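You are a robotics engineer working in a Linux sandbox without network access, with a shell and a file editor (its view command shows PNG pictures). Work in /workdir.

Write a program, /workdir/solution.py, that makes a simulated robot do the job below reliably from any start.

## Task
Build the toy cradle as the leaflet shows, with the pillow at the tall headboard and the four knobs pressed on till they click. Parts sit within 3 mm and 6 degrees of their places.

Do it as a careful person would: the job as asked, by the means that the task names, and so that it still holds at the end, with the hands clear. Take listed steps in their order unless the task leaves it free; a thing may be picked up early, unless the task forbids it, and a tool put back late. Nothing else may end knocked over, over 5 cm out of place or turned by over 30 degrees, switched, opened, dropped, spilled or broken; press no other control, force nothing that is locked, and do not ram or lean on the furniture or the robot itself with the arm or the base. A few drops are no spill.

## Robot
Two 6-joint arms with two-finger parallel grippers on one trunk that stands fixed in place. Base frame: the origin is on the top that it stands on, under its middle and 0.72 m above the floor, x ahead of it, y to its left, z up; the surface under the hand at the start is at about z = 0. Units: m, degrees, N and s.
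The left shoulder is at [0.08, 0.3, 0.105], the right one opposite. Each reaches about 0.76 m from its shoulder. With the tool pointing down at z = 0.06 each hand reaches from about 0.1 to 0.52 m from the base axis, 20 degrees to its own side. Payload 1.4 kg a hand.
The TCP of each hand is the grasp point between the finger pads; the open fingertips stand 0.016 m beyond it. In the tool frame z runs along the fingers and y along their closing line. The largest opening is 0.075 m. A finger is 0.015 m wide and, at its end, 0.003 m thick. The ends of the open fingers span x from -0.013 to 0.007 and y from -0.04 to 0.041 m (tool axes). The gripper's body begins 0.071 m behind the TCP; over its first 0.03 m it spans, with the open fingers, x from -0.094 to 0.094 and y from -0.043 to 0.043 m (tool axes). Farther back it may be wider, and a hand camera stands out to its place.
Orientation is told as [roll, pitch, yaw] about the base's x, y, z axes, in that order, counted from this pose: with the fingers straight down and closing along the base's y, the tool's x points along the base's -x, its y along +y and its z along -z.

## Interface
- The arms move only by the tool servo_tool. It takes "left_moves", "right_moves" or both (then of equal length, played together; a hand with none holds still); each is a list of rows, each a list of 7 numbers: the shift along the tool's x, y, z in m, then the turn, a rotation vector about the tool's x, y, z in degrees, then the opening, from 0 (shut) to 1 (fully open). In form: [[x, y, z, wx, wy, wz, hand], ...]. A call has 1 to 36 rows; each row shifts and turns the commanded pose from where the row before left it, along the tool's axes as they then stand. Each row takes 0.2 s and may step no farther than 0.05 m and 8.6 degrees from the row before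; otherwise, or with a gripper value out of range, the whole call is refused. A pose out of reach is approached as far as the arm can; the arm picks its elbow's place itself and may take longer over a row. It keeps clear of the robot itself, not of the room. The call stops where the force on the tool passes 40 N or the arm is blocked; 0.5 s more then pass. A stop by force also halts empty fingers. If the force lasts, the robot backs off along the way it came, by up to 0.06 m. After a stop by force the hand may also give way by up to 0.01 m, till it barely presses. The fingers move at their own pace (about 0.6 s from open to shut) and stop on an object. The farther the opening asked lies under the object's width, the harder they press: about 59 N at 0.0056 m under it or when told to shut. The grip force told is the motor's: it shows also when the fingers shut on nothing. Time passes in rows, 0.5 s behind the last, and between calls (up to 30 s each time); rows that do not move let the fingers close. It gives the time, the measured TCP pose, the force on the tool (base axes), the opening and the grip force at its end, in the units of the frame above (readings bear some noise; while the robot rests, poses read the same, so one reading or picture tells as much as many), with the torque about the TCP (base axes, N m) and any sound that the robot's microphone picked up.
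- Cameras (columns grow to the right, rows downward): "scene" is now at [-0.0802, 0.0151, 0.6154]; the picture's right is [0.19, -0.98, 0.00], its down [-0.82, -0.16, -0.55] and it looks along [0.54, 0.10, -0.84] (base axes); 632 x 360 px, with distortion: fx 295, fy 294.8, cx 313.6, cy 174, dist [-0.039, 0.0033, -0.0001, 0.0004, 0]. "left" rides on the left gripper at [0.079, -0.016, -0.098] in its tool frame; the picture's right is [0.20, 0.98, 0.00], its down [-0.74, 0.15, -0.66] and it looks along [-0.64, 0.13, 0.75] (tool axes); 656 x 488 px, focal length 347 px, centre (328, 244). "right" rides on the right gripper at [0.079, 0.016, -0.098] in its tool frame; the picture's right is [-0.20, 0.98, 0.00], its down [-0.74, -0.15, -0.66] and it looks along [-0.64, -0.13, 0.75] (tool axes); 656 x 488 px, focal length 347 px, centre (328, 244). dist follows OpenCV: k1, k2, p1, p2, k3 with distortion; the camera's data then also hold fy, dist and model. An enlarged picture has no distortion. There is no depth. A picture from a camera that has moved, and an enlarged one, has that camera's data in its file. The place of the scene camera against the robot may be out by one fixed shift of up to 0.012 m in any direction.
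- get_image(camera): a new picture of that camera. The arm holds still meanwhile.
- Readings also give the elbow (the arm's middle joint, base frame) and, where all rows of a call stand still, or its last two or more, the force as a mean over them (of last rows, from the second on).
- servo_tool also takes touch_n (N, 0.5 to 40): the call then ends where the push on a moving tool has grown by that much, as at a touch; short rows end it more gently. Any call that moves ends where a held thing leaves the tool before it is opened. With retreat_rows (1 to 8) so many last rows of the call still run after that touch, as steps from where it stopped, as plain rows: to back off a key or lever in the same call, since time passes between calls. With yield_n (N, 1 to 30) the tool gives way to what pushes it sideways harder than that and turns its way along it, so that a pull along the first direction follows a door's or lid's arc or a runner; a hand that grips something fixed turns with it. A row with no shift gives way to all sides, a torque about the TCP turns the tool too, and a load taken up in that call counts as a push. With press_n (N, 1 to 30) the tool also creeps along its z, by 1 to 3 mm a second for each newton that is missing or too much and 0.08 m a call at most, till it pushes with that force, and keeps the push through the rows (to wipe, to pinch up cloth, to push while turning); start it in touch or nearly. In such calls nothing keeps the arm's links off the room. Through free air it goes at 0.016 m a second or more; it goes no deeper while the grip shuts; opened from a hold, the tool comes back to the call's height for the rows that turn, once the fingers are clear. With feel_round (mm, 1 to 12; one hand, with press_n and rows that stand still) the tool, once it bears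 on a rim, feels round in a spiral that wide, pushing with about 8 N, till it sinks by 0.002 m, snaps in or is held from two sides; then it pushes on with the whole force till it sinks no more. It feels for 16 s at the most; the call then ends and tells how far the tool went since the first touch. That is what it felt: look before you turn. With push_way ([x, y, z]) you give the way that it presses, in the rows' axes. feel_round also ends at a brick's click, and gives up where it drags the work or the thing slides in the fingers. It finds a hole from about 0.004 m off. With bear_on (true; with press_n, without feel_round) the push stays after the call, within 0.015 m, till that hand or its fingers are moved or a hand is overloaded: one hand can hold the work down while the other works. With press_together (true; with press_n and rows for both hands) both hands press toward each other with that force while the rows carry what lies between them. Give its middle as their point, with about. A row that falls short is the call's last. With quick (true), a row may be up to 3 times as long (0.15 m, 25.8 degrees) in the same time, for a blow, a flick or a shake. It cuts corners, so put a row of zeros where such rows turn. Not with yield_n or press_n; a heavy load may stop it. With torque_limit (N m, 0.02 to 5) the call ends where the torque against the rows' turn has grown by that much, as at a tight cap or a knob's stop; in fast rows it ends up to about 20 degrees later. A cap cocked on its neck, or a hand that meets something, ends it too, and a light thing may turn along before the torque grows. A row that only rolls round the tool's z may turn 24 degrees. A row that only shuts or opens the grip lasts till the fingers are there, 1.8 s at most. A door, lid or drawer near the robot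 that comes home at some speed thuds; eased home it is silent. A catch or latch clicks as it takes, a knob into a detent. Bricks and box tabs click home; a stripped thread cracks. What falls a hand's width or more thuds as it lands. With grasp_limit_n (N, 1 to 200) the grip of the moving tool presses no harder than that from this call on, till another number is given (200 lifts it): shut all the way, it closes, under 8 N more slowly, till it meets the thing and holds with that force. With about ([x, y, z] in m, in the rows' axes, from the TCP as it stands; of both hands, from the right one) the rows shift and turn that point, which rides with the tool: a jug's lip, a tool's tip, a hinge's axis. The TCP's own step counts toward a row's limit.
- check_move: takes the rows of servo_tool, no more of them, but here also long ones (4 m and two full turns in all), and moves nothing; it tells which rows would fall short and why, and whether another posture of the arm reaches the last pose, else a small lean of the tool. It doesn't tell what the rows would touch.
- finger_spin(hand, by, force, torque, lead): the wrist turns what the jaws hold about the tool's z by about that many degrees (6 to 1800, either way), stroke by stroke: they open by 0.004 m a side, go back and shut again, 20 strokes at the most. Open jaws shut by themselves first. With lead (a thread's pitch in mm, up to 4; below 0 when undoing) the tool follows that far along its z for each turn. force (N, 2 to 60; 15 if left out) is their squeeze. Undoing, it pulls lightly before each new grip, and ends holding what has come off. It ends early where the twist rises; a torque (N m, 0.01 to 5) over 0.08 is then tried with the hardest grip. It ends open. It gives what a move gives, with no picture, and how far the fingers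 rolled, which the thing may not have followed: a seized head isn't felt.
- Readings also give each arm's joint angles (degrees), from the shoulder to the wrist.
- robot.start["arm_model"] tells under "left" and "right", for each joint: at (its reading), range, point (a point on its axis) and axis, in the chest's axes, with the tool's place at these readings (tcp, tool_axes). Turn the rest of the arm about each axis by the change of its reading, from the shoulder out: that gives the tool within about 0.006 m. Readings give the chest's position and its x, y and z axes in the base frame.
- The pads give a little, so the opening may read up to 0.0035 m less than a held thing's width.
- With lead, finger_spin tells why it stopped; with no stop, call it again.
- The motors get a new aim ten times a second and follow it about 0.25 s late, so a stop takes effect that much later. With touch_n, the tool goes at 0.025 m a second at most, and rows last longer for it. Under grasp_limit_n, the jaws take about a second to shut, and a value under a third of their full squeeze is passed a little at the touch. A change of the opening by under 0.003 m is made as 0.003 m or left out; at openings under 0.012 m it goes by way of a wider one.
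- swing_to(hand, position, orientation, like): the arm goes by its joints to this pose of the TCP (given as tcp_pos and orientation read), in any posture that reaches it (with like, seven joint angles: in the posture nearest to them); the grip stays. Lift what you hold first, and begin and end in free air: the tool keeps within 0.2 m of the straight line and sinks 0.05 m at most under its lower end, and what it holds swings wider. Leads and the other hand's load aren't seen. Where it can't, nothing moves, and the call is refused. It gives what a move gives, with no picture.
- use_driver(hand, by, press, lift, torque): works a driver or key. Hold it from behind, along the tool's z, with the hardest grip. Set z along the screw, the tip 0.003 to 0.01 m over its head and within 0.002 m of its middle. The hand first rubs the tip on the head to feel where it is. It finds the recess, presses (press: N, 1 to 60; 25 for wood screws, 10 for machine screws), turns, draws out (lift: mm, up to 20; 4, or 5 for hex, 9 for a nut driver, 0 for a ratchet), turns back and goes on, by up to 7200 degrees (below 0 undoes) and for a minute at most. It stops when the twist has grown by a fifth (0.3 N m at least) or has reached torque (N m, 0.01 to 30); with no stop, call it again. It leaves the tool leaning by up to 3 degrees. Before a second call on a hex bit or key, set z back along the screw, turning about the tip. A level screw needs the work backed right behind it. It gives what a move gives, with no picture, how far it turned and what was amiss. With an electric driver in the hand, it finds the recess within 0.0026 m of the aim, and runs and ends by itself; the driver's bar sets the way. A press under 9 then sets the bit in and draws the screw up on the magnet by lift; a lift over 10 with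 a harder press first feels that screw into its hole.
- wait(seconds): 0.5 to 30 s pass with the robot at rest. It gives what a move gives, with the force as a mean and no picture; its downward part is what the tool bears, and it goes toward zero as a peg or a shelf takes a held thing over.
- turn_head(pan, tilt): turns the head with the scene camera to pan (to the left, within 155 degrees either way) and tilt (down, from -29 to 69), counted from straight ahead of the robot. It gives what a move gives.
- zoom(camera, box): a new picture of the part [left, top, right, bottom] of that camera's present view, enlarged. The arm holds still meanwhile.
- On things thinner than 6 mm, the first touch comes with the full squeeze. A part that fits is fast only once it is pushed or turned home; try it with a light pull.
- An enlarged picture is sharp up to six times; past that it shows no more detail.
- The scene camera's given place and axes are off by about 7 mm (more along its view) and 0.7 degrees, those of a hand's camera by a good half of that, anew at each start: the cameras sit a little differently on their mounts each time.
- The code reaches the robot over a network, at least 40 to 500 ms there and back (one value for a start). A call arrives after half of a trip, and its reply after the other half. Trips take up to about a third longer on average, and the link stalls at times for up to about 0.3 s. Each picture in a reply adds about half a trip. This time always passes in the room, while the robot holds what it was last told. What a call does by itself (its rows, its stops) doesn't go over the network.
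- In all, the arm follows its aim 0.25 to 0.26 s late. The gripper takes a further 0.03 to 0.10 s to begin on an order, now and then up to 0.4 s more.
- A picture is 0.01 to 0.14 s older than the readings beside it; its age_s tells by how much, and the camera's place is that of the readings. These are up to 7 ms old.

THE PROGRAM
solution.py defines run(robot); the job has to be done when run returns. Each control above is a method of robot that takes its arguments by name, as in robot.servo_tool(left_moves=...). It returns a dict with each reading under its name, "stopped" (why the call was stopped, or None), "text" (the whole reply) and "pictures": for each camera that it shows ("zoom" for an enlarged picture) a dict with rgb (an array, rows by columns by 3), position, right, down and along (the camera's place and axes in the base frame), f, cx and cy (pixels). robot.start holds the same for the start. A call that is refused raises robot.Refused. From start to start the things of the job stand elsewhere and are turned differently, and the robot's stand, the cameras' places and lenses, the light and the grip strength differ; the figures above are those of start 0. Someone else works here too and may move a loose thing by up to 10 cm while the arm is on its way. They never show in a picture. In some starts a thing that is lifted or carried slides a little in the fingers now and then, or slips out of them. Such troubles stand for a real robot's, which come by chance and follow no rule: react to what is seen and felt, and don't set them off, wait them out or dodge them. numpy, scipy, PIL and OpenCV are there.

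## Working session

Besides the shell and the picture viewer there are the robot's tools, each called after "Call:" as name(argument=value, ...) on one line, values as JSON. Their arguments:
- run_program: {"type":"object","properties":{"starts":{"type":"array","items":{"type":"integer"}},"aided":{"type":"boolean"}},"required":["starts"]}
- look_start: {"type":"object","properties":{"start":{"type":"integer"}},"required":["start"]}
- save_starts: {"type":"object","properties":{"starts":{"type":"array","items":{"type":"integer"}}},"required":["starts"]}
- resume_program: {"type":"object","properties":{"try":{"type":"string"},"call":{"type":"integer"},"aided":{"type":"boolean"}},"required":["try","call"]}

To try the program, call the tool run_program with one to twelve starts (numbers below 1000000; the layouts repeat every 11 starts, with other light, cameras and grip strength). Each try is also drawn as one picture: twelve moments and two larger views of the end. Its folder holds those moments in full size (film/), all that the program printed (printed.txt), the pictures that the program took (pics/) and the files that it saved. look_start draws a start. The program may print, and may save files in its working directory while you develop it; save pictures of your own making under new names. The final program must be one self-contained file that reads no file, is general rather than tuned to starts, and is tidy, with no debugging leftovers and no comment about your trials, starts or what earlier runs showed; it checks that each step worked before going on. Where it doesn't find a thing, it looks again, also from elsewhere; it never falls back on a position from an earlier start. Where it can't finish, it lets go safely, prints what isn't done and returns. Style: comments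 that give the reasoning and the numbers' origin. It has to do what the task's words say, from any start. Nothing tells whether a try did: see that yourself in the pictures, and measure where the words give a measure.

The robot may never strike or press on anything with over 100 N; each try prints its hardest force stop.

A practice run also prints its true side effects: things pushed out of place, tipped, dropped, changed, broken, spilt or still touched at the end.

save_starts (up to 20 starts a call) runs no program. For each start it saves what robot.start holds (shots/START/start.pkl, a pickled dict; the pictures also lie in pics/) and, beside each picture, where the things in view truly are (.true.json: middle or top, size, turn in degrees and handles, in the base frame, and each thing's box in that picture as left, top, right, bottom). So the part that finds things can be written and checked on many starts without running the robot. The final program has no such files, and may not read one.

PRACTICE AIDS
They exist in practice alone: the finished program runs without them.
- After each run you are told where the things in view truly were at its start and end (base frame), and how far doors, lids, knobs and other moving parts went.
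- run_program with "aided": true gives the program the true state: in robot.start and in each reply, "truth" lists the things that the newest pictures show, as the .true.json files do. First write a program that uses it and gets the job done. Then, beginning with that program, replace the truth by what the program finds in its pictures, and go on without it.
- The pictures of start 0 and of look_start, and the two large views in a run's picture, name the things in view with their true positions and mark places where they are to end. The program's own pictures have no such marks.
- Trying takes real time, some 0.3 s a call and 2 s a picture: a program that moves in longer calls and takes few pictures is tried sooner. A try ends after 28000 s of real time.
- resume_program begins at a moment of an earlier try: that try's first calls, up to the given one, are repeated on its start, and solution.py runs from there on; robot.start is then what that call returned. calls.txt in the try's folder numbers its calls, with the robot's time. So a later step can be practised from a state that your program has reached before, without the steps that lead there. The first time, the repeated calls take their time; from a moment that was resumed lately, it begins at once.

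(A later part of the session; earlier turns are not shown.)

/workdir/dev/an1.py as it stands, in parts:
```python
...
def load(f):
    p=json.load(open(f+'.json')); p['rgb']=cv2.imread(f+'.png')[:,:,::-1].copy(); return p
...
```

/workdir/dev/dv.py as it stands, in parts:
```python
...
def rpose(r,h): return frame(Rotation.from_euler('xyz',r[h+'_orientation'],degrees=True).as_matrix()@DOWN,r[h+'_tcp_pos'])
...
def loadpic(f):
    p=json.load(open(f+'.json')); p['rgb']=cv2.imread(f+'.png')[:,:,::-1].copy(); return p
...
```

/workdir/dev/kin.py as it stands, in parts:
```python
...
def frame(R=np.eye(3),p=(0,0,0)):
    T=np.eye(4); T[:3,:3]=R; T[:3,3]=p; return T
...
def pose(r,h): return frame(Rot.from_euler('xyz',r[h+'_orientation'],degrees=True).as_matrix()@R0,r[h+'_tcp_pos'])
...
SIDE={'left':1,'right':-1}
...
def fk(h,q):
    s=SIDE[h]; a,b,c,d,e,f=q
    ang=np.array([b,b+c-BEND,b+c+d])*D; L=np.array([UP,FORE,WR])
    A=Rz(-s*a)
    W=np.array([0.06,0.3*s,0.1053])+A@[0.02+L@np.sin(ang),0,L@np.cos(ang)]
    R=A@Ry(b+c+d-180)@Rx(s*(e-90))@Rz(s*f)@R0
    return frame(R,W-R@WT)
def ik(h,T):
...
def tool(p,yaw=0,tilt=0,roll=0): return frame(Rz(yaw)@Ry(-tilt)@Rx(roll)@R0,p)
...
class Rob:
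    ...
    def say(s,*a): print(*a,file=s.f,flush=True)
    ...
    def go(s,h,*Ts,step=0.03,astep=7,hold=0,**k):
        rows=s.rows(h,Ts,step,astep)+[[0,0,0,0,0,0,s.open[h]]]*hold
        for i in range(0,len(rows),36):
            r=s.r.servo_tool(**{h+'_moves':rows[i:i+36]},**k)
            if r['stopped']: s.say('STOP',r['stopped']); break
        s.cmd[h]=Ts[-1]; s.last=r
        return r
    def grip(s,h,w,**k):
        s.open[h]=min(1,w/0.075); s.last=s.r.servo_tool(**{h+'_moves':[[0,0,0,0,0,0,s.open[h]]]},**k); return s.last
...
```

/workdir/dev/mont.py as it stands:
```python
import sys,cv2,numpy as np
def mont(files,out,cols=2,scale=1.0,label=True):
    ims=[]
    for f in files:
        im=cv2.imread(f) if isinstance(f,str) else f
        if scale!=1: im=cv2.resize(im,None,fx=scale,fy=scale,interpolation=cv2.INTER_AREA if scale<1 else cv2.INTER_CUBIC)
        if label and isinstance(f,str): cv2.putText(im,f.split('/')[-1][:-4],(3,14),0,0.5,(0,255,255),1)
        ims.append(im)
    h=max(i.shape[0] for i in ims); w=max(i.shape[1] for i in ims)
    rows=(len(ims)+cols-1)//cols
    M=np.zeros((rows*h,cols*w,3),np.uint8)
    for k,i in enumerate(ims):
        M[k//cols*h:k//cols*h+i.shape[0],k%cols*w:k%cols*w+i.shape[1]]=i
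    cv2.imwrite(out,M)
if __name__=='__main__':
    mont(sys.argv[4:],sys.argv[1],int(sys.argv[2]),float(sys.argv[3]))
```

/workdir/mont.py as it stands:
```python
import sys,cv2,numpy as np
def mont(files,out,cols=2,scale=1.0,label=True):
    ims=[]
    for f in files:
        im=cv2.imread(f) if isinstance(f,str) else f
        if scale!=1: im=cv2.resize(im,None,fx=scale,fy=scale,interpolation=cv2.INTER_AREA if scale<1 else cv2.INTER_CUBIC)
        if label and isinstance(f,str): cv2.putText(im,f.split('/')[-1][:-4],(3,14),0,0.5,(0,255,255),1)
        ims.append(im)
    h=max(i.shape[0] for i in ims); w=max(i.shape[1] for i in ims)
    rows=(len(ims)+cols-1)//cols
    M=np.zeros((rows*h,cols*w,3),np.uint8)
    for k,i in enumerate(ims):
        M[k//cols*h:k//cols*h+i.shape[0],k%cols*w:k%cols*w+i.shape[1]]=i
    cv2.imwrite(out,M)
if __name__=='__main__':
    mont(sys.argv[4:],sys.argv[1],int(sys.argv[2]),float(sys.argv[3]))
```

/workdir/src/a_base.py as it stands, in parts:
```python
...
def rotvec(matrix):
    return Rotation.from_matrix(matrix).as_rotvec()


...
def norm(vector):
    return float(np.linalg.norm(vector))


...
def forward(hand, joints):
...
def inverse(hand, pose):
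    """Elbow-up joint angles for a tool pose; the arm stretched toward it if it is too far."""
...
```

View /workdir/tmp/a.png

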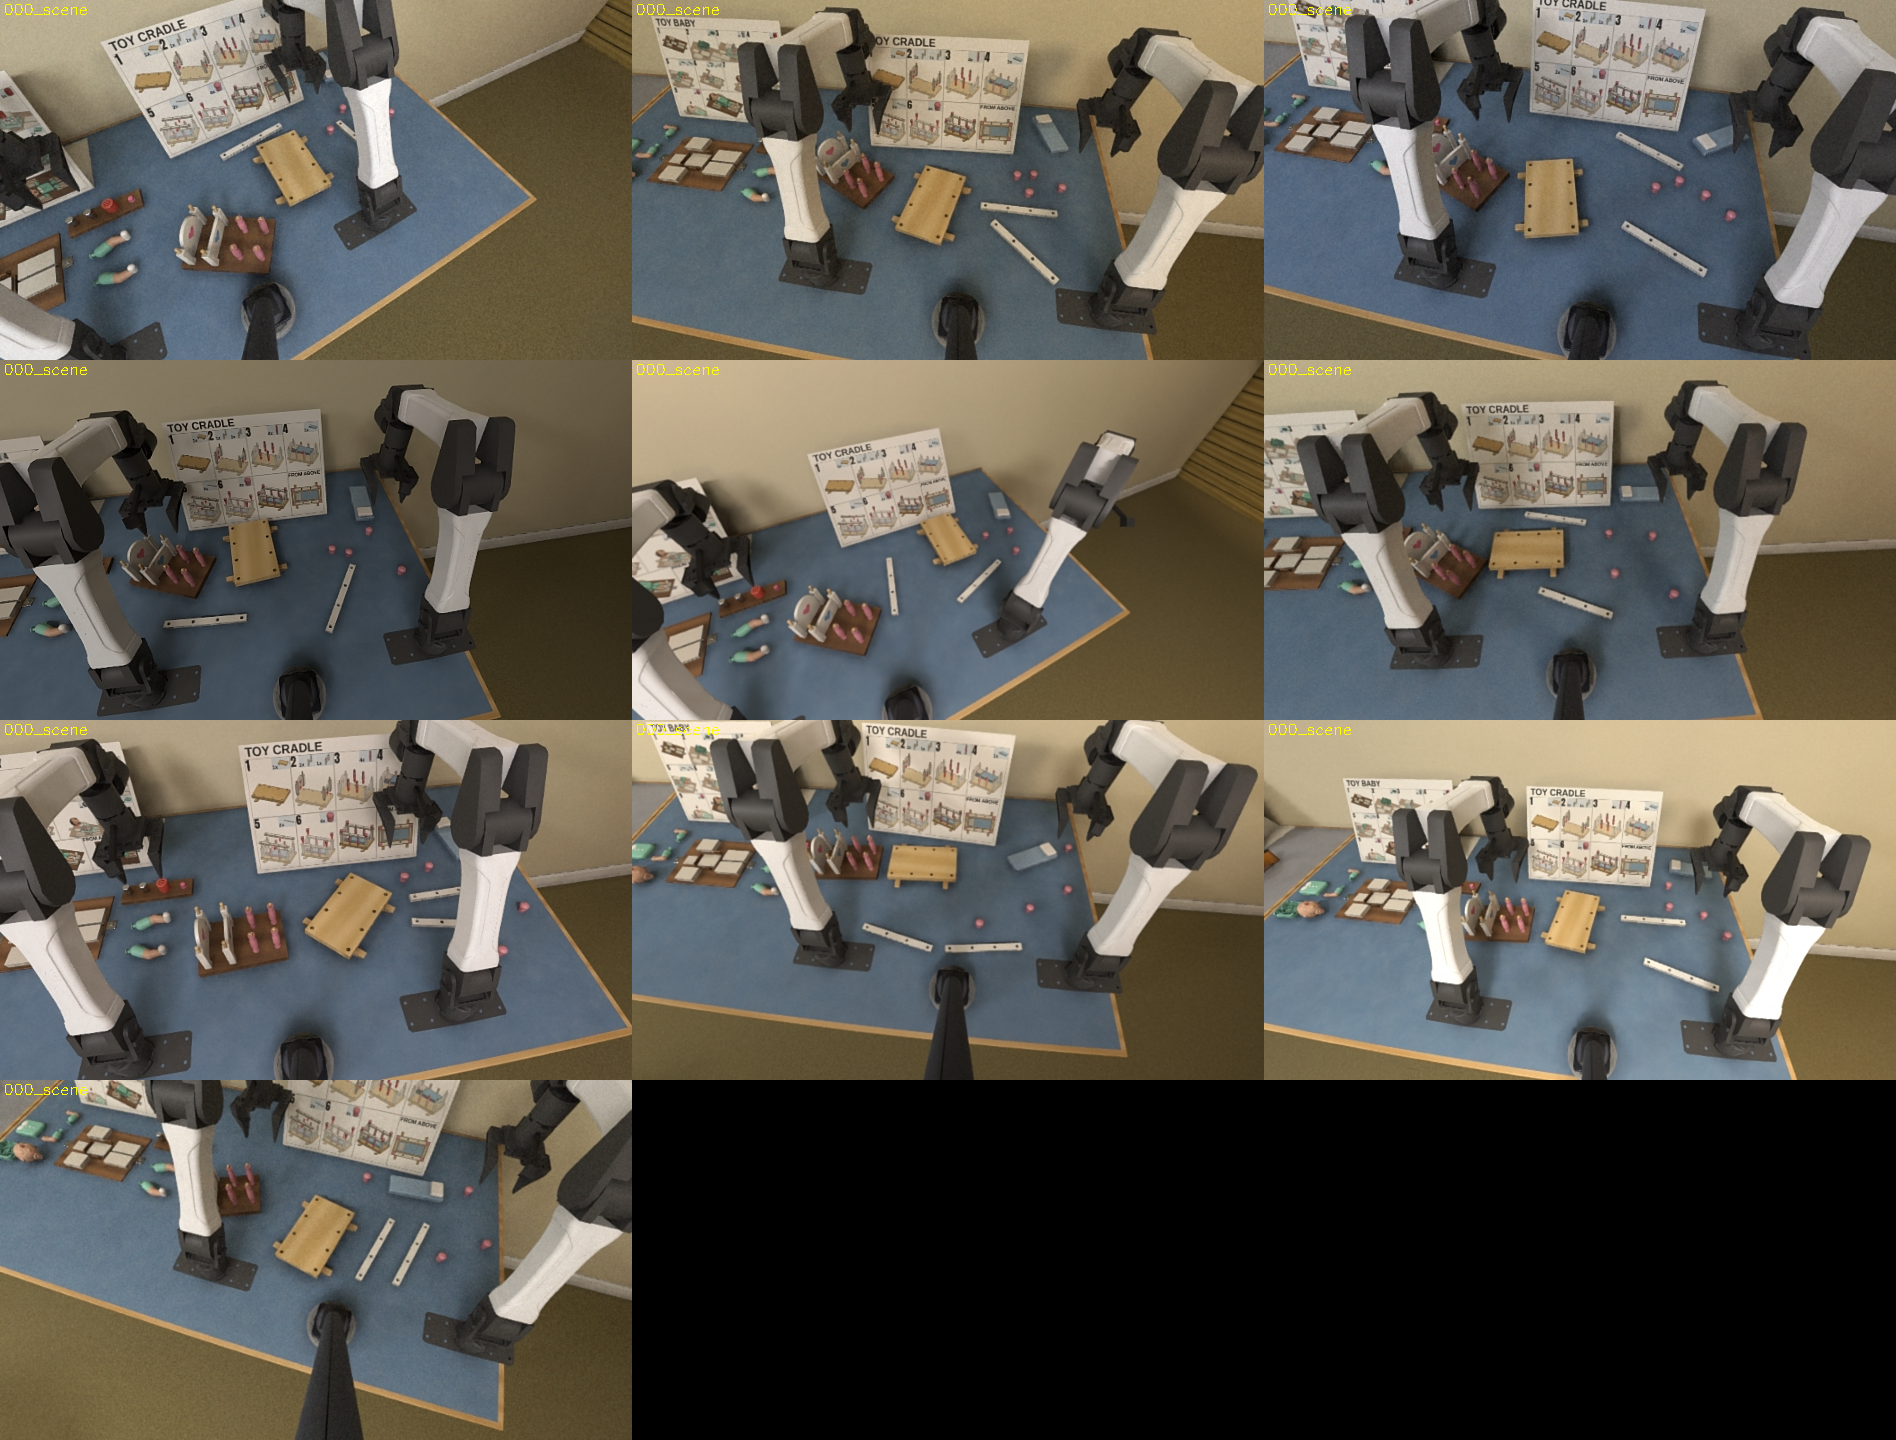

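View /workdir/tmp/b.png

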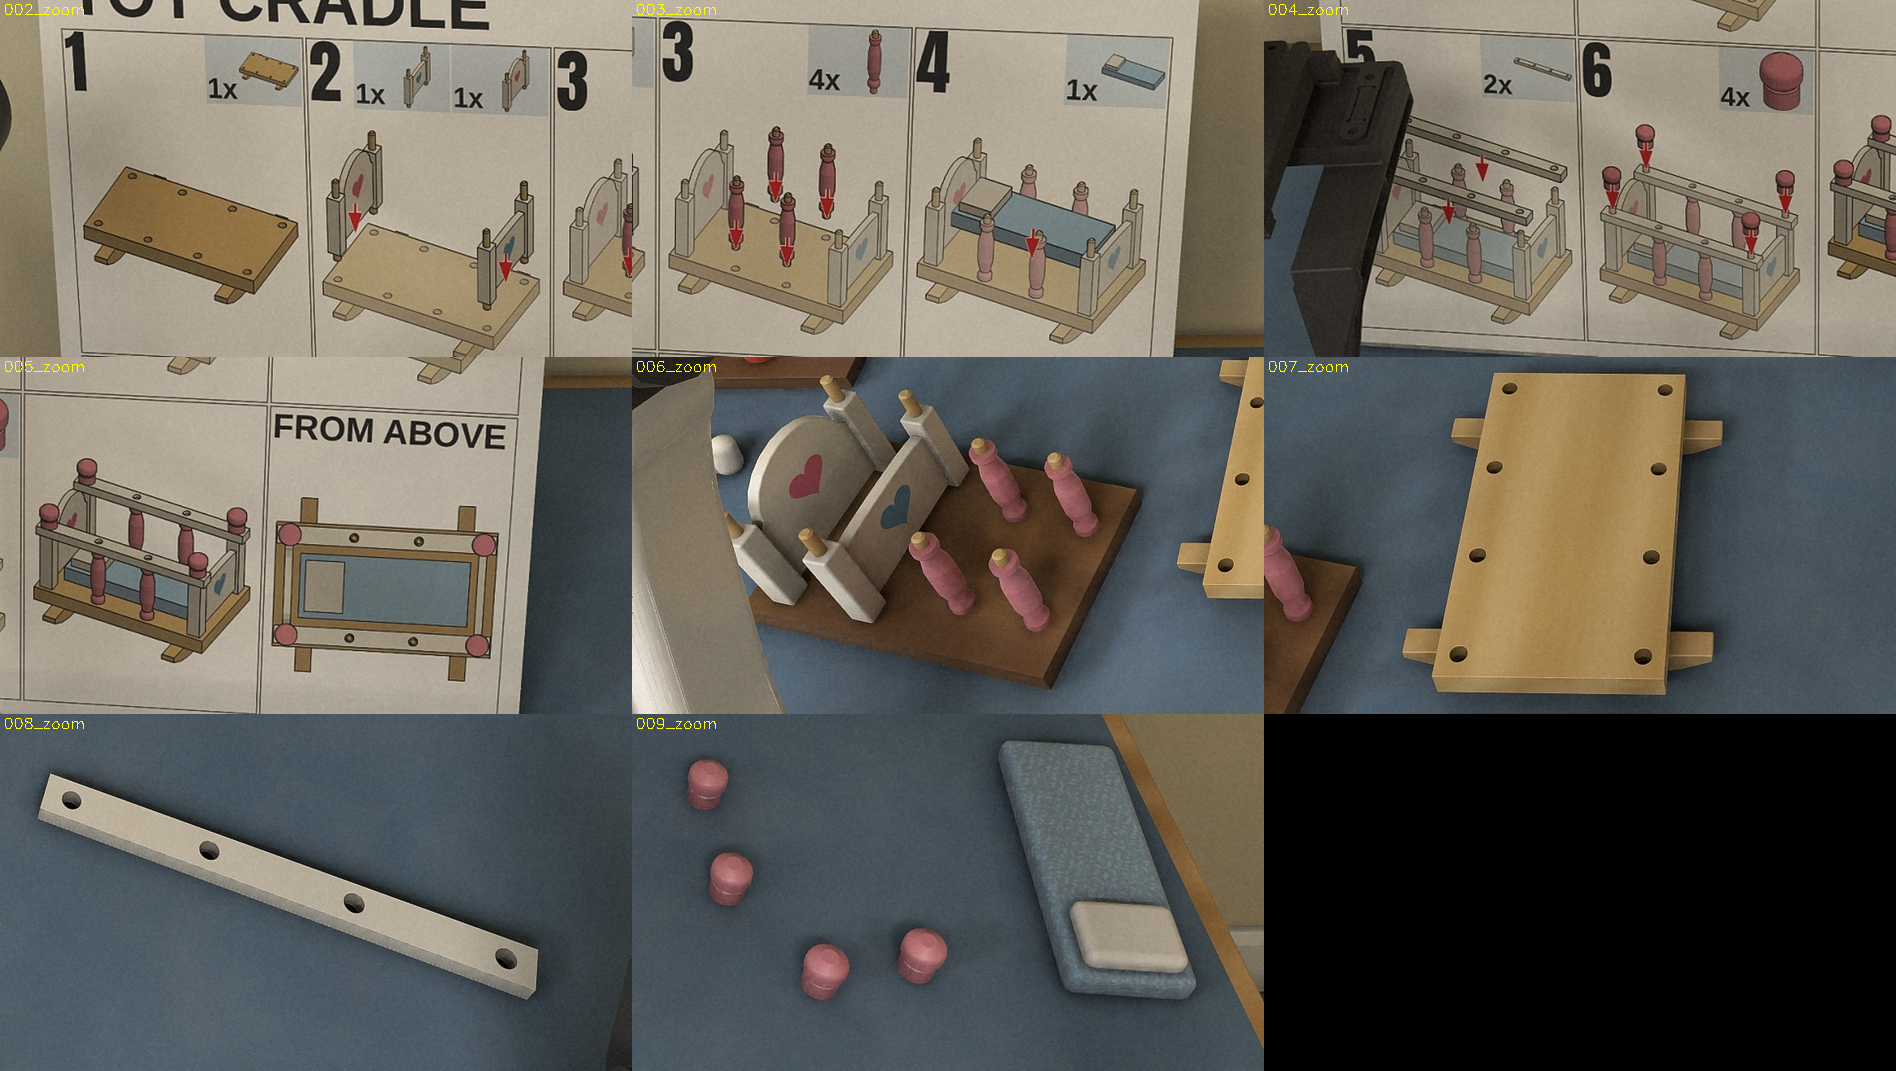

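```bash
cd /workdir && python3 mont.py tmp/a.png 4 0.72 runs/006_start0/pics/{021_left,030_left,031_zoom,032_zoom,047_left,056_left,057_zoom,058_zoom,077_left,085_left,086_zoom,089_zoom}.png;  python3 mont.py tmp/b.png 4 0.72 runs/007_start0/pics/{008_right,015_right,021_right,022_zoom,048_right,055_right,056_zoom,082_right,088_right,089_zoom,109_zoom,110_zoom}.png
```

```text
(no output)
```

View /workdir/tmp/a.png

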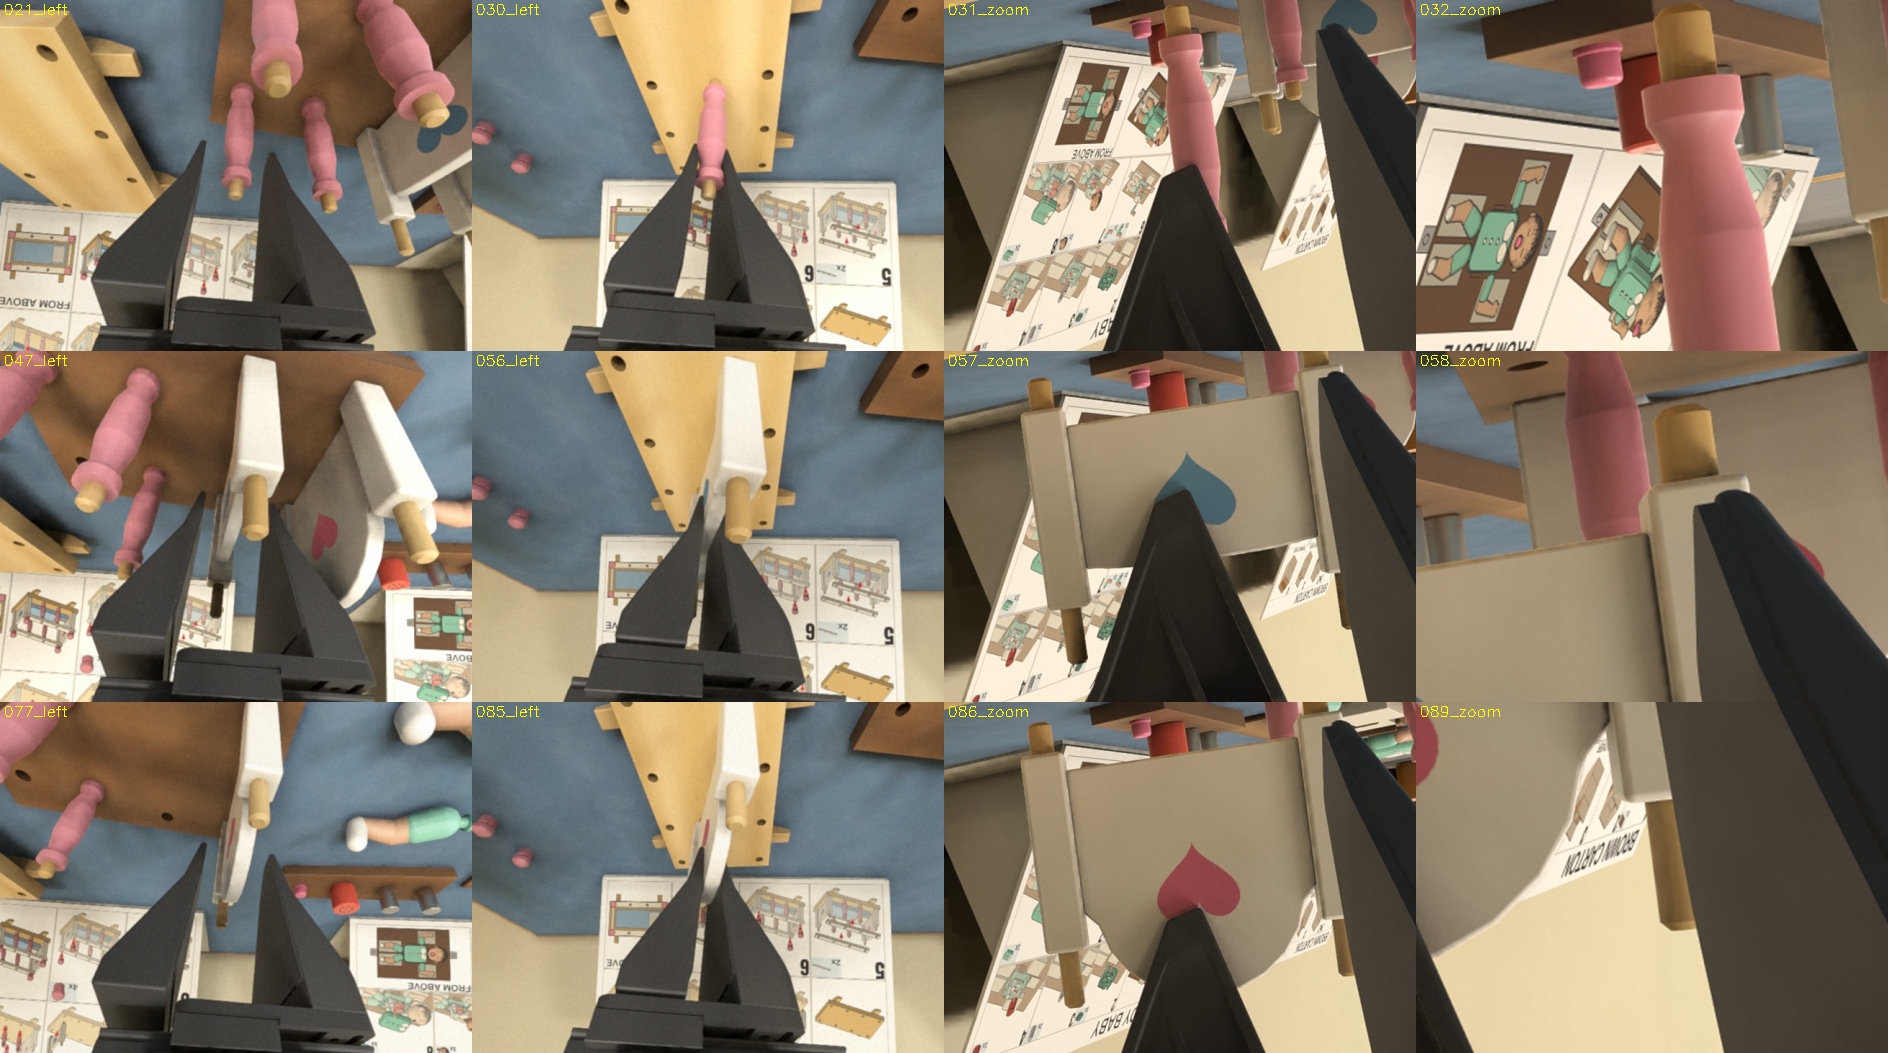

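View /workdir/tmp/b.png

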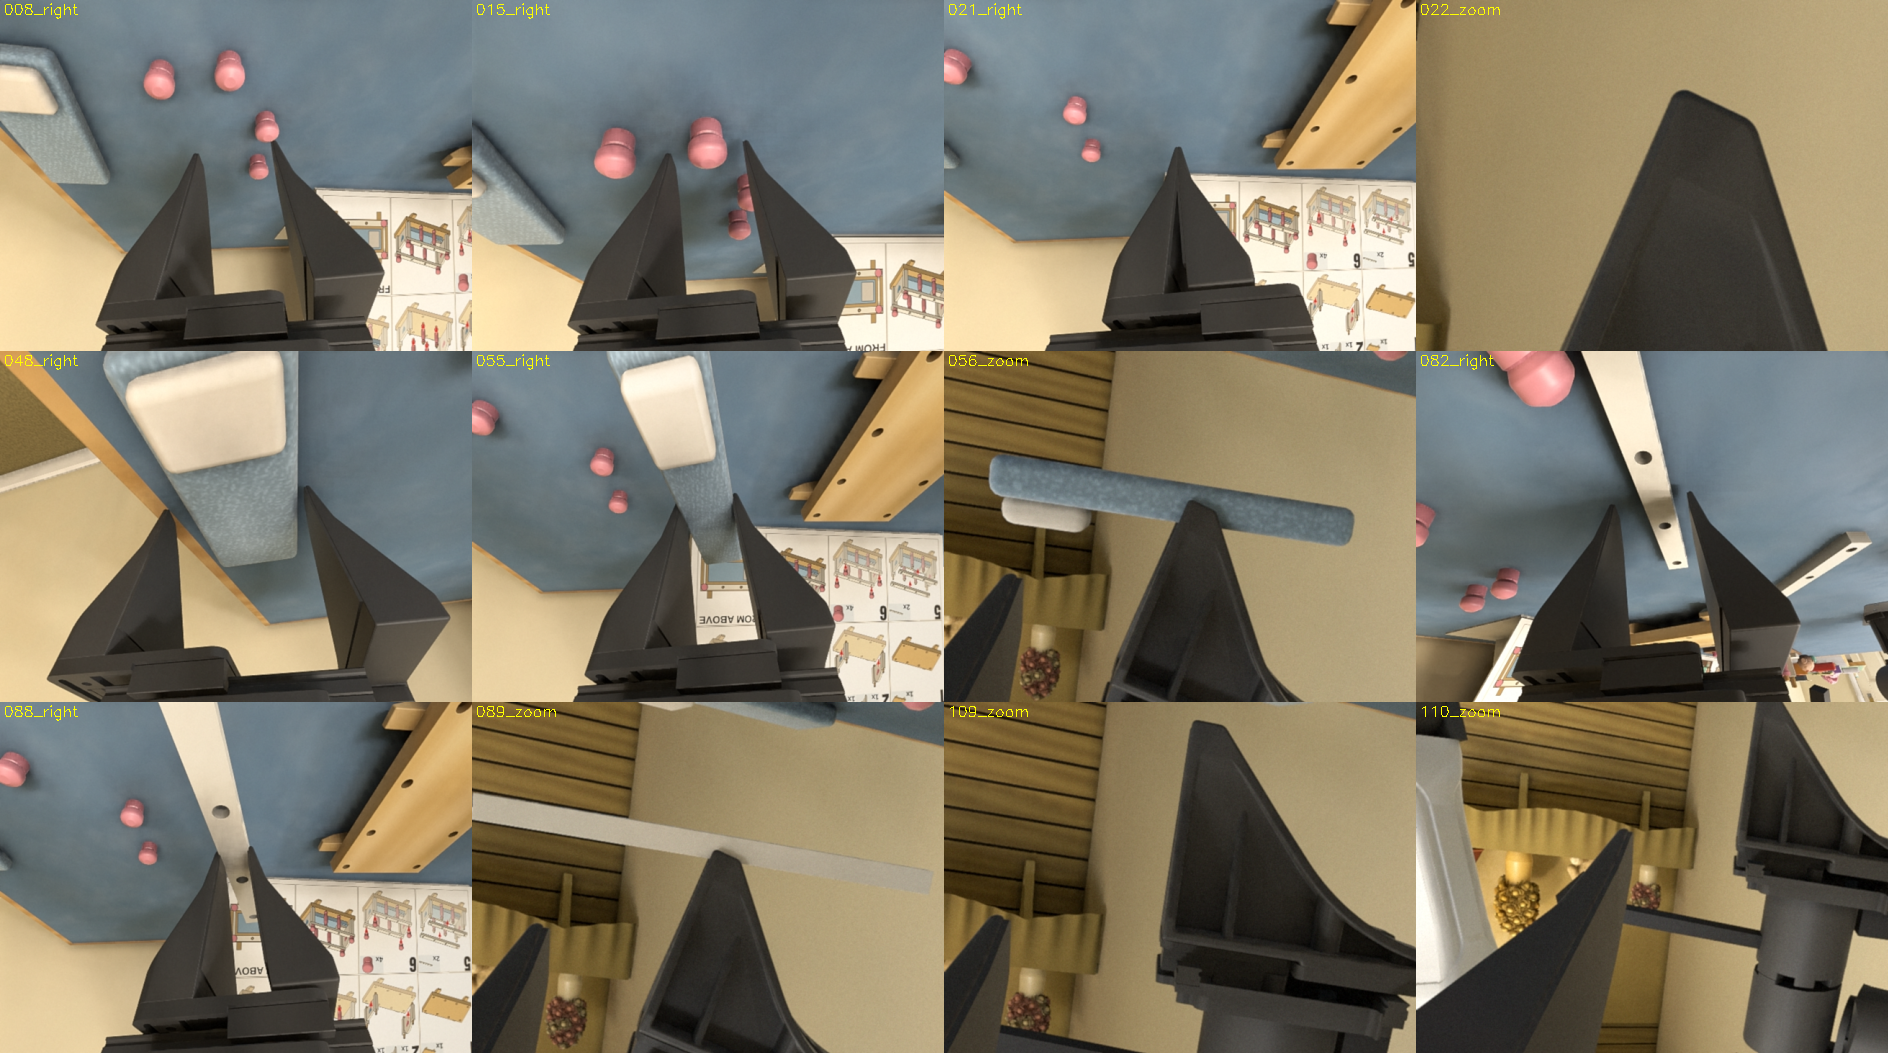

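```bash
cd /workdir && grep == runs/008_start0/log.txt; cat > dev/an5.py <<'E'
exec(open('/workdir/dev/dv.py').read())
def jac(h,q):
    T=forward(h,q); J=np.zeros((6,6))
    for i in range(6):
        d=np.zeros(6); d[i]=1e-3; U=forward(h,q+d); J[:,i]=np.r_[U[:3,3]-T[:3,3],rotvec(U[:3,:3]@T[:3,:3].T)]/(1e-3*DEG)
    return J
X=[];Y=[];seen=set()
for r in ('005','006','007'):
    L=pickle.load(open(f'runs/{r}_start0/log.pkl','rb'))
    for p in L:
        for h in SIDE:
            rd=p['read']; key=(h,tuple(np.round(rd[h+'_tcp_pos'],3)))
            if key in seen or h+'_wrist_torque' not in rd: continue
            seen.add(key)
            q=inverse(h,rpose(rd,h)); c=inverse(h,p['cmd'][h])
            X.append(c-q); Y.append(jac(h,q).T@np.r_[rd[h+'_wrist_force'],rd[h+'_wrist_torque']])
X=np.array(X);Y=np.array(Y)
for i in range(6):
    a=np.polyfit(X[:,i]*DEG,Y[:,i],1); print(i,a,np.corrcoef(X[:,i],Y[:,i])[0,1].round(2),np.percentile(X[:,i],[5,25,50,75,95]),np.percentile(Y[:,i],[5,95]))
print({k:v for k,v in p['read'].items() if k.startswith('right') or k=='text'})
print({k:v for k,v in p.items() if k not in('rgb','read','cmd')})
L=[loadpic(f'runs/003_start0/pics/00{i}_zoom') for i in (2,6)]
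for p in L: print({k:v for k,v in p.items() if k!='rgb'})
E
python3 dev/an5.py
```

```text
== left dith1 mean [-0.88  0.83 -2.51  0.07  0.23  0.27  0.03  0.2   0.04] sd [0.77 0.85 1.51 0.08 0.28 0.1  0.29 0.05 0.2 ]
== left dith2 mean [-0.72  0.98 -0.92 -0.05 -0.    0.19  0.08  0.01 -0.06] sd [0.52 0.37 0.83 0.05 0.05 0.22 0.09 0.08 0.11]
== left dith3 mean [-0.7   0.99 -2.01 -0.06  0.16  0.24  0.04  0.02  0.01] sd [0.3  0.24 0.64 0.04 0.08 0.09 0.05 0.05 0.06]
== left appr mean [-1.59 -0.14  2.93  0.38  0.04 -0.74  1.03  0.58  0.69] sd [0.36 0.46 3.63 0.05 0.62 0.16 0.2  0.1  0.11]
== left dithdown mean [-2.44  0.79 -0.39  0.15 -0.1   0.17  0.4   0.08  0.18] sd [0.58 0.79 2.11 0.12 0.47 0.13 0.05 0.1  0.13]
== right dith1 mean [-0.31 -0.43 -2.82 -0.    0.26  0.23 -0.07  0.08 -0.04] sd [1.06 0.86 1.15 0.12 0.16 0.15 0.24 0.15 0.06]
== right dith2 mean [-1.47 -0.95 -1.43 -0.06 -0.23  0.56 -0.14 -0.06 -0.15] sd [0.54 0.27 0.54 0.05 0.14 0.21 0.11 0.05 0.05]
== right dith3 mean [-1.47 -0.93 -2.82 -0.04 -0.11  0.7  -0.26 -0.05 -0.21] sd [0.45 0.43 0.74 0.05 0.09 0.12 0.05 0.07 0.06]
== right appr mean [-0.55  0.17 -0.22  0.28  0.42 -0.61  0.72  0.65  0.46] sd [0.49 0.55 3.86 0.08 0.6  0.13 0.12 0.12 0.17]
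== right dithdown mean [-1.03 -0.34 -2.12  0.    0.1   0.26  0.03 -0.09 -0.25] sd [0.47 0.81 1.74 0.11 0.17 0.28 0.17 0.13 0.09]
0 [-0.11 -0.05] -0.04 [-0.52 -0.19 -0.04  0.18  0.34] [-0.33  0.18]
1 [ 9.11 -0.05] 0.49 [-0.96 -0.21  0.33  0.83  1.  ] [-0.31  0.44]
2 [-28.11  -0.03] -0.68 [-1.29 -0.86  0.34  0.61  0.79] [-0.77  0.99]
3 [18.46  0.13] 0.53 [-0.99 -0.77 -0.55  0.37  0.8 ] [-0.46  0.66]
4 [0.17 0.03] 0.02 [-1.1  -0.81 -0.58  0.35  0.63] [-0.15  0.2 ]
5 [-0.08 -0.  ] -0.13 [-0.88 -0.42 -0.05  0.53  0.79] [-0.1   0.11]
{'text': "clock: 115.9\nleft_tcp_pos: [0.2527, 0.1208, 0.142]\nleft_orientation: [7.6, -64.5, -83.9]\nleft_wrist_force: [-0.3, 0.2, 0.0]\nleft_wrist_torque: [0.03, -0.02, 0.03]\nleft_width: 0.0749\nleft_grip_force: 0.0\nleft_joint angles: [18.5, -38.1, 0.0, 144.5, 24.4, 40.7, -36.8]\nleft_elbow: [-0.0749, 0.3451, 0.313]\nright_tcp_pos: [0.3023, -0.0974, 0.0894]\nright_orientation: [0.8, -0.2, 164.5]\nright_wrist_force: [1.7, 1.5, 0.5]\nright_wrist_torque: [-0.01, 0.01, -0.04]\nright_width: 0.0198\nright_grip_force: 0.1\nright_joint angles: [47.1, 5.8, 0.0, 106.6, 68.4, 90.2, -117.4]\nright_elbow: [0.092, -0.2659, 0.3678]\nright hand out of reach, approached as far as the arm can: row 1 (row 1: joint 6 at its end (1 is at the shoulder); short by 0.005 m and 6.0 degrees)\nright joints allow a turn about the tool's z of: [250.0, 0.0]\nchest position: [0.0001, -0.0001, 0.1053]\nchest axes: [[1.0, 0.0, 0.0], [0.0, 1.0, 0.0], [0.0, 0.0, 1.0]]\nhead pan, tilt: [10.7, 56.8]", 'right_tcp_pos': [0.3023, -0.0974, 0.0894], 'right_orientation': [0.8, -0.2, 164.5], 'right_wrist_force': [1.7, 1.5, 0.5], 'right_wrist_torque': [-0.01, 0.01, -0.04], 'right_width': 0.0198, 'right_grip_force': 0.1, 'right_joint angles': [47.1, 5.8, 0.0, 106.6, 68.4, 90.2, -117.4], 'right_elbow':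 [0.092, -0.2659, 0.3678], 'right hand out of reach, approached as far as the arm can': 'row 1 (row 1: joint 6 at its end (1 is at the shoulder); short by 0.005 m and 6.0 degrees)', "right joints allow a turn about the tool's z of": [250.0, 0.0]}
{'position': array([0.21, 0.24, 0.11]), 'right': array([ 0.94,  0.31, -0.13]), 'down': array([0.03, 0.29, 0.96]), 'along': array([ 0.33, -0.9 ,  0.27]), 'f': 848.7, 'cx': 407.5, 'cy': 352.5, 'age_s': 0.041, 'cam': 'left', 'tag': 'grip', 'box': [np.float64(161.37222165660347), np.float64(99.86838037197329), np.float64(429.6272288615235), np.float64(299.4239345122187)], 'truth': [{'name': 'cradle floor', 'centre': [0.342, 0.091, 0.018], 'size': [0.192, 0.156, 0.036], 'yaw': -1.0, 'tilt': 0, 'foot_top_z': [0.0, 0.036]}, {'name': 'headboard', 'centre': [0.299, 0.378, 0.054], 'size': [0.014, 0.104, 0.097], 'yaw': -103.0, 'tilt': 0, 'foot_top_z': [0.005, 0.102]}, {'name': 'footboard', 'centre': [0.288, 0.33, 0.053], 'size': [0.014, 0.104, 0.096], 'yaw': -103.0, 'tilt': 0, 'foot_top_z': [0.005, 0.101]}, {'name': 'spindle', 'centre': [0.248, 0.287, 0.048], 'size': [0.014, 0.014, 0.085], 'yaw': -103.0, 'tilt': 0, 'foot_top_z': [0.005, 0.09]}, {'name': 'spindle', 'centre': [0.306, 0.274, 0.048], 'size': [0.014, 0.014, 0.085], 'yaw': -103.0, 'tilt': 0, 'foot_top_z': [0.005, 0.09]}, {'name': 'spindle', 'centre': [0.238, 0.243, 0.048], 'size': [0.014, 0.014, 0.085], 'yaw': -103.0, 'tilt': 0, 'foot_top_z': [0.005, 0.09]}, {'name': 'spindle', 'centre': [0.296, 0.229, 0.048], 'size': [0.014, 0.014, 0.085], 'yaw': -103.0, 'tilt': 0, 'foot_top_z': [0.005, 0.09]}, {'name': 'cradle mattress', 'centre': [0.378, -0.377, 0.013], 'size': [0.148, 0.058, 0.026], 'yaw': -6.0, 'tilt': 0, 'foot_top_z': [0.0, 0.026]}, {'name': 'cradle rail', 'centre': [0.163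, 0.007, 0.005], 'size': [0.19, 0.016, 0.01], 'yaw': 52.0, 'tilt': 0, 'foot_top_z': [0.0, 0.01]}, {'name': 'cradle rail', 'centre': [0.2, -0.203, 0.005], 'size': [0.19, 0.016, 0.01], 'yaw': 66.0, 'tilt': 0, 'foot_top_z': [0.0, 0.01]}, {'name': 'cradle knob', 'centre': [0.367, -0.189, 0.012], 'size': [0.02, 0.02, 0.024], 'yaw': 168.0, 'tilt': 0, 'foot_top_z': [0.0, 0.024]}, {'name': 'cradle knob', 'centre': [0.191, -0.28, 0.01], 'size': [0.02, 0.02, 0.024], 'yaw': 162.0, 'tilt': 83, 'foot_top_z': [-0.006, 0.025]}, {'name': 'cradle knob', 'centre': [0.427, -0.188, 0.012], 'size': [0.02, 0.02, 0.024], 'yaw': 143.0, 'tilt': 0, 'foot_top_z': [0.0, 0.024]}, {'name': 'cradle knob', 'centre': [0.322, -0.271, 0.012], 'size': [0.02, 0.02, 0.024], 'yaw': -168.0, 'tilt': 0, 'foot_top_z': [0.0, 0.024]}, {'name': 'peg holder', 'centre': [0.283, 0.309, 0.008], 'size': [0.186, 0.12, 0.016], 'yaw': -103.0, 'tilt': 0, 'foot_top_z': [0.0, 0.016]}, {'name': 'leaflet', 'centre': [0.603, 0.099, 0.133], 'size': [0.42, 0.193, 0.265], 'yaw': -95.0, 'tilt': 0, 'foot_top_z': [0.0, 0.265]}]}
{'position': [-0.0644, -0.0001, 0.6338], 'right': [-0.0011, -1.0, 0.0], 'down': [-0.7071, 0.0008, -0.7071], 'along': [0.7071, -0.0008, -0.7071], 'f': 1914.0, 'cx': 814.6, 'cy': 630.5, 'age_s': 0.023}
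{'position': [-0.0644, -0.0002, 0.6338], 'right': [-0.0012, -1.0, 0.0], 'down': [-0.7071, 0.0008, -0.7072], 'along': [0.7072, -0.0008, -0.7071], 'f': 1133.0, 'cx': 848.9, 'cy': -119.6, 'age_s': 0.032}
```

```bash
cd /workdir && cat > solution.py <<'E'
import sys; sys.path.insert(0,'/workdir/dev')
from kin import *
def run(robot):
    R=Rob(robot); out=[]
    DB=np.array([0.45,0.8,0.8,0.7,0.7,0.7])*[1,1,-1,1,1,1]
    def dith(h,T):
        q=ik(h,T); R.go(h,*([fk(h,q+DB*a*(-1)**i) for i,a in enumerate(np.linspace(3,0.3,24))]+[T]),hold=1)
    def log(h,tag):
        r=R.last; M=pose(r,h); C=R.cmd[h]
        out.append((h,tag,M,C,{k:v for k,v in r.items() if k!='pictures'}))
        R.say(h[0],tag,'z%.1f'%(M[2,3]*1000),(1000*(M[:3,3]-C[:3,3])).round(1),(ik(h,C)-ik(h,M)).round(1),r.get(h+'_mean force'),r[h+'_wrist_torque'],'%.1f'%r['clock'],r['stopped'])
    for h,yaw,tilt in [('left',-36,15),('right',55,32)]:
        P=np.array([0.342,0.091,0.036+0.016]); T=lambda dz: tool(P+[0,0,dz],yaw,tilt)
        R.grip(h,0); R.go(h,T(0.07)); dith(h,T(0.012)); log(h,'hover')
        for dz in np.arange(0.004,-0.07,-0.005):
            R.go(h,T(dz),hold=2); log(h,'step')
            if np.linalg.norm(R.last[h+'_wrist_force'])>28 or R.last['stopped']: break
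        R.go(h,T(0.012),step=0.01); dith(h,T(0.012)); log(h,'hover')
        way=[float(x) for x in T(0)[:3,:3].T@[0,0,-1]]
        R.go(h,T(-0.02),step=0.003,touch_n=4); log(h,'touch'); R.say(R.last['text'][:0])
        R.cmd[h]=pose(R.last,h); U=frame(p=[0,0,0.02])@R.cmd[h]; R.go(h,U); dith(h,U); log(h,'after touch')
        dith(h,T(0.004)); log(h,'hover')
        R.go(h,T(0.004),hold=20,press_n=20,push_way=way); log(h,'press'); R.say([l for l in R.last['text'].split('\n') if not l.startswith(('left_','right_','chest','head','clock'))])
        R.go(h,T(0.004),hold=3); log(h,'still')
        R.go(h,T(0.03)); dith(h,T(0.03)); log(h,'after press')
        R.go(h,T(0.08)); R.go(h,tool([0.3,0.3*SIDE[h],0.15],0,15))
    pickle.dump(out,open('out.pkl','wb'))
E
```

```text
(no output)
```

Call:
run_program(starts=[0], aided=true)

```text
start 0: the program ran to its end; ended at 130 s after 58 calls; force stops 0; side effects: none; picture: runs/009_start0/film.png
truly, at the start (base frame, m): cradle floor middle [0.342, 0.091, 0.018], turned -1.0 degrees; headboard middle [0.299, 0.378, 0.054], turned -103.0 degrees; footboard middle [0.288, 0.33, 0.053], turned -103.0 degrees; spindle middle [0.248, 0.287, 0.048], turned -103.0 degrees; spindle middle [0.306, 0.274, 0.048], turned -103.0 degrees; spindle middle [0.238, 0.243, 0.048], turned -103.0 degrees; spindle middle [0.296, 0.229, 0.048], turned -103.0 degrees; cradle mattress middle [0.378, -0.371, 0.013], turned -5.0 degrees; cradle rail middle [0.163, 0.007, 0.005], turned 52.0 degrees; cradle rail middle [0.197, -0.204, 0.005], turned 67.0 degrees; cradle knob middle [0.367, -0.189, 0.012], turned 168.0 degrees; cradle knob middle [0.314, -0.223, 0.012], turned -59.0 degrees; cradle knob middle [0.427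, -0.188, 0.012], turned 143.0 degrees; cradle knob middle [0.322, -0.271, 0.012], turned -168.0 degrees; peg holder middle [0.283, 0.309, 0.008], turned -103.0 degrees; soother middle [0.438, 0.44, 0.015], turned -90.0 degrees
truly, at the end (base frame, m): cradle floor middle [0.37, 0.13, 0.018], turned 4.0 degrees; headboard middle [0.299, 0.379, 0.054], turned -103.0 degrees; footboard middle [0.288, 0.33, 0.053], turned -103.0 degrees; spindle middle [0.248, 0.288, 0.048], turned -103.0 degrees; spindle middle [0.306, 0.275, 0.048], turned -103.0 degrees; spindle middle [0.238, 0.243, 0.048], turned -103.0 degrees; spindle middle [0.296, 0.23, 0.048], turned -103.0 degrees; cradle mattress middle [0.378, -0.371, 0.013], turned -5.0 degrees; cradle rail middle [0.163, 0.007, 0.005], turned 52.0 degrees; cradle rail middle [0.197, -0.204, 0.005], turned 67.0 degrees; cradle knob middle [0.367, -0.189, 0.012], turned 168.0 degrees; cradle knob middle [0.314, -0.223, 0.012], turned -59.0 degrees; cradle knob middle [0.427, -0.188, 0.012], turned 143.0 degrees; cradle knob middle [0.322, -0.271, 0.012], turned -168.0 degrees; peg holder middle [0.283, 0.31, 0.008], turned -103.0 degrees; soother middle [0.438, 0.44, 0.015], turned -90.0 degrees
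```

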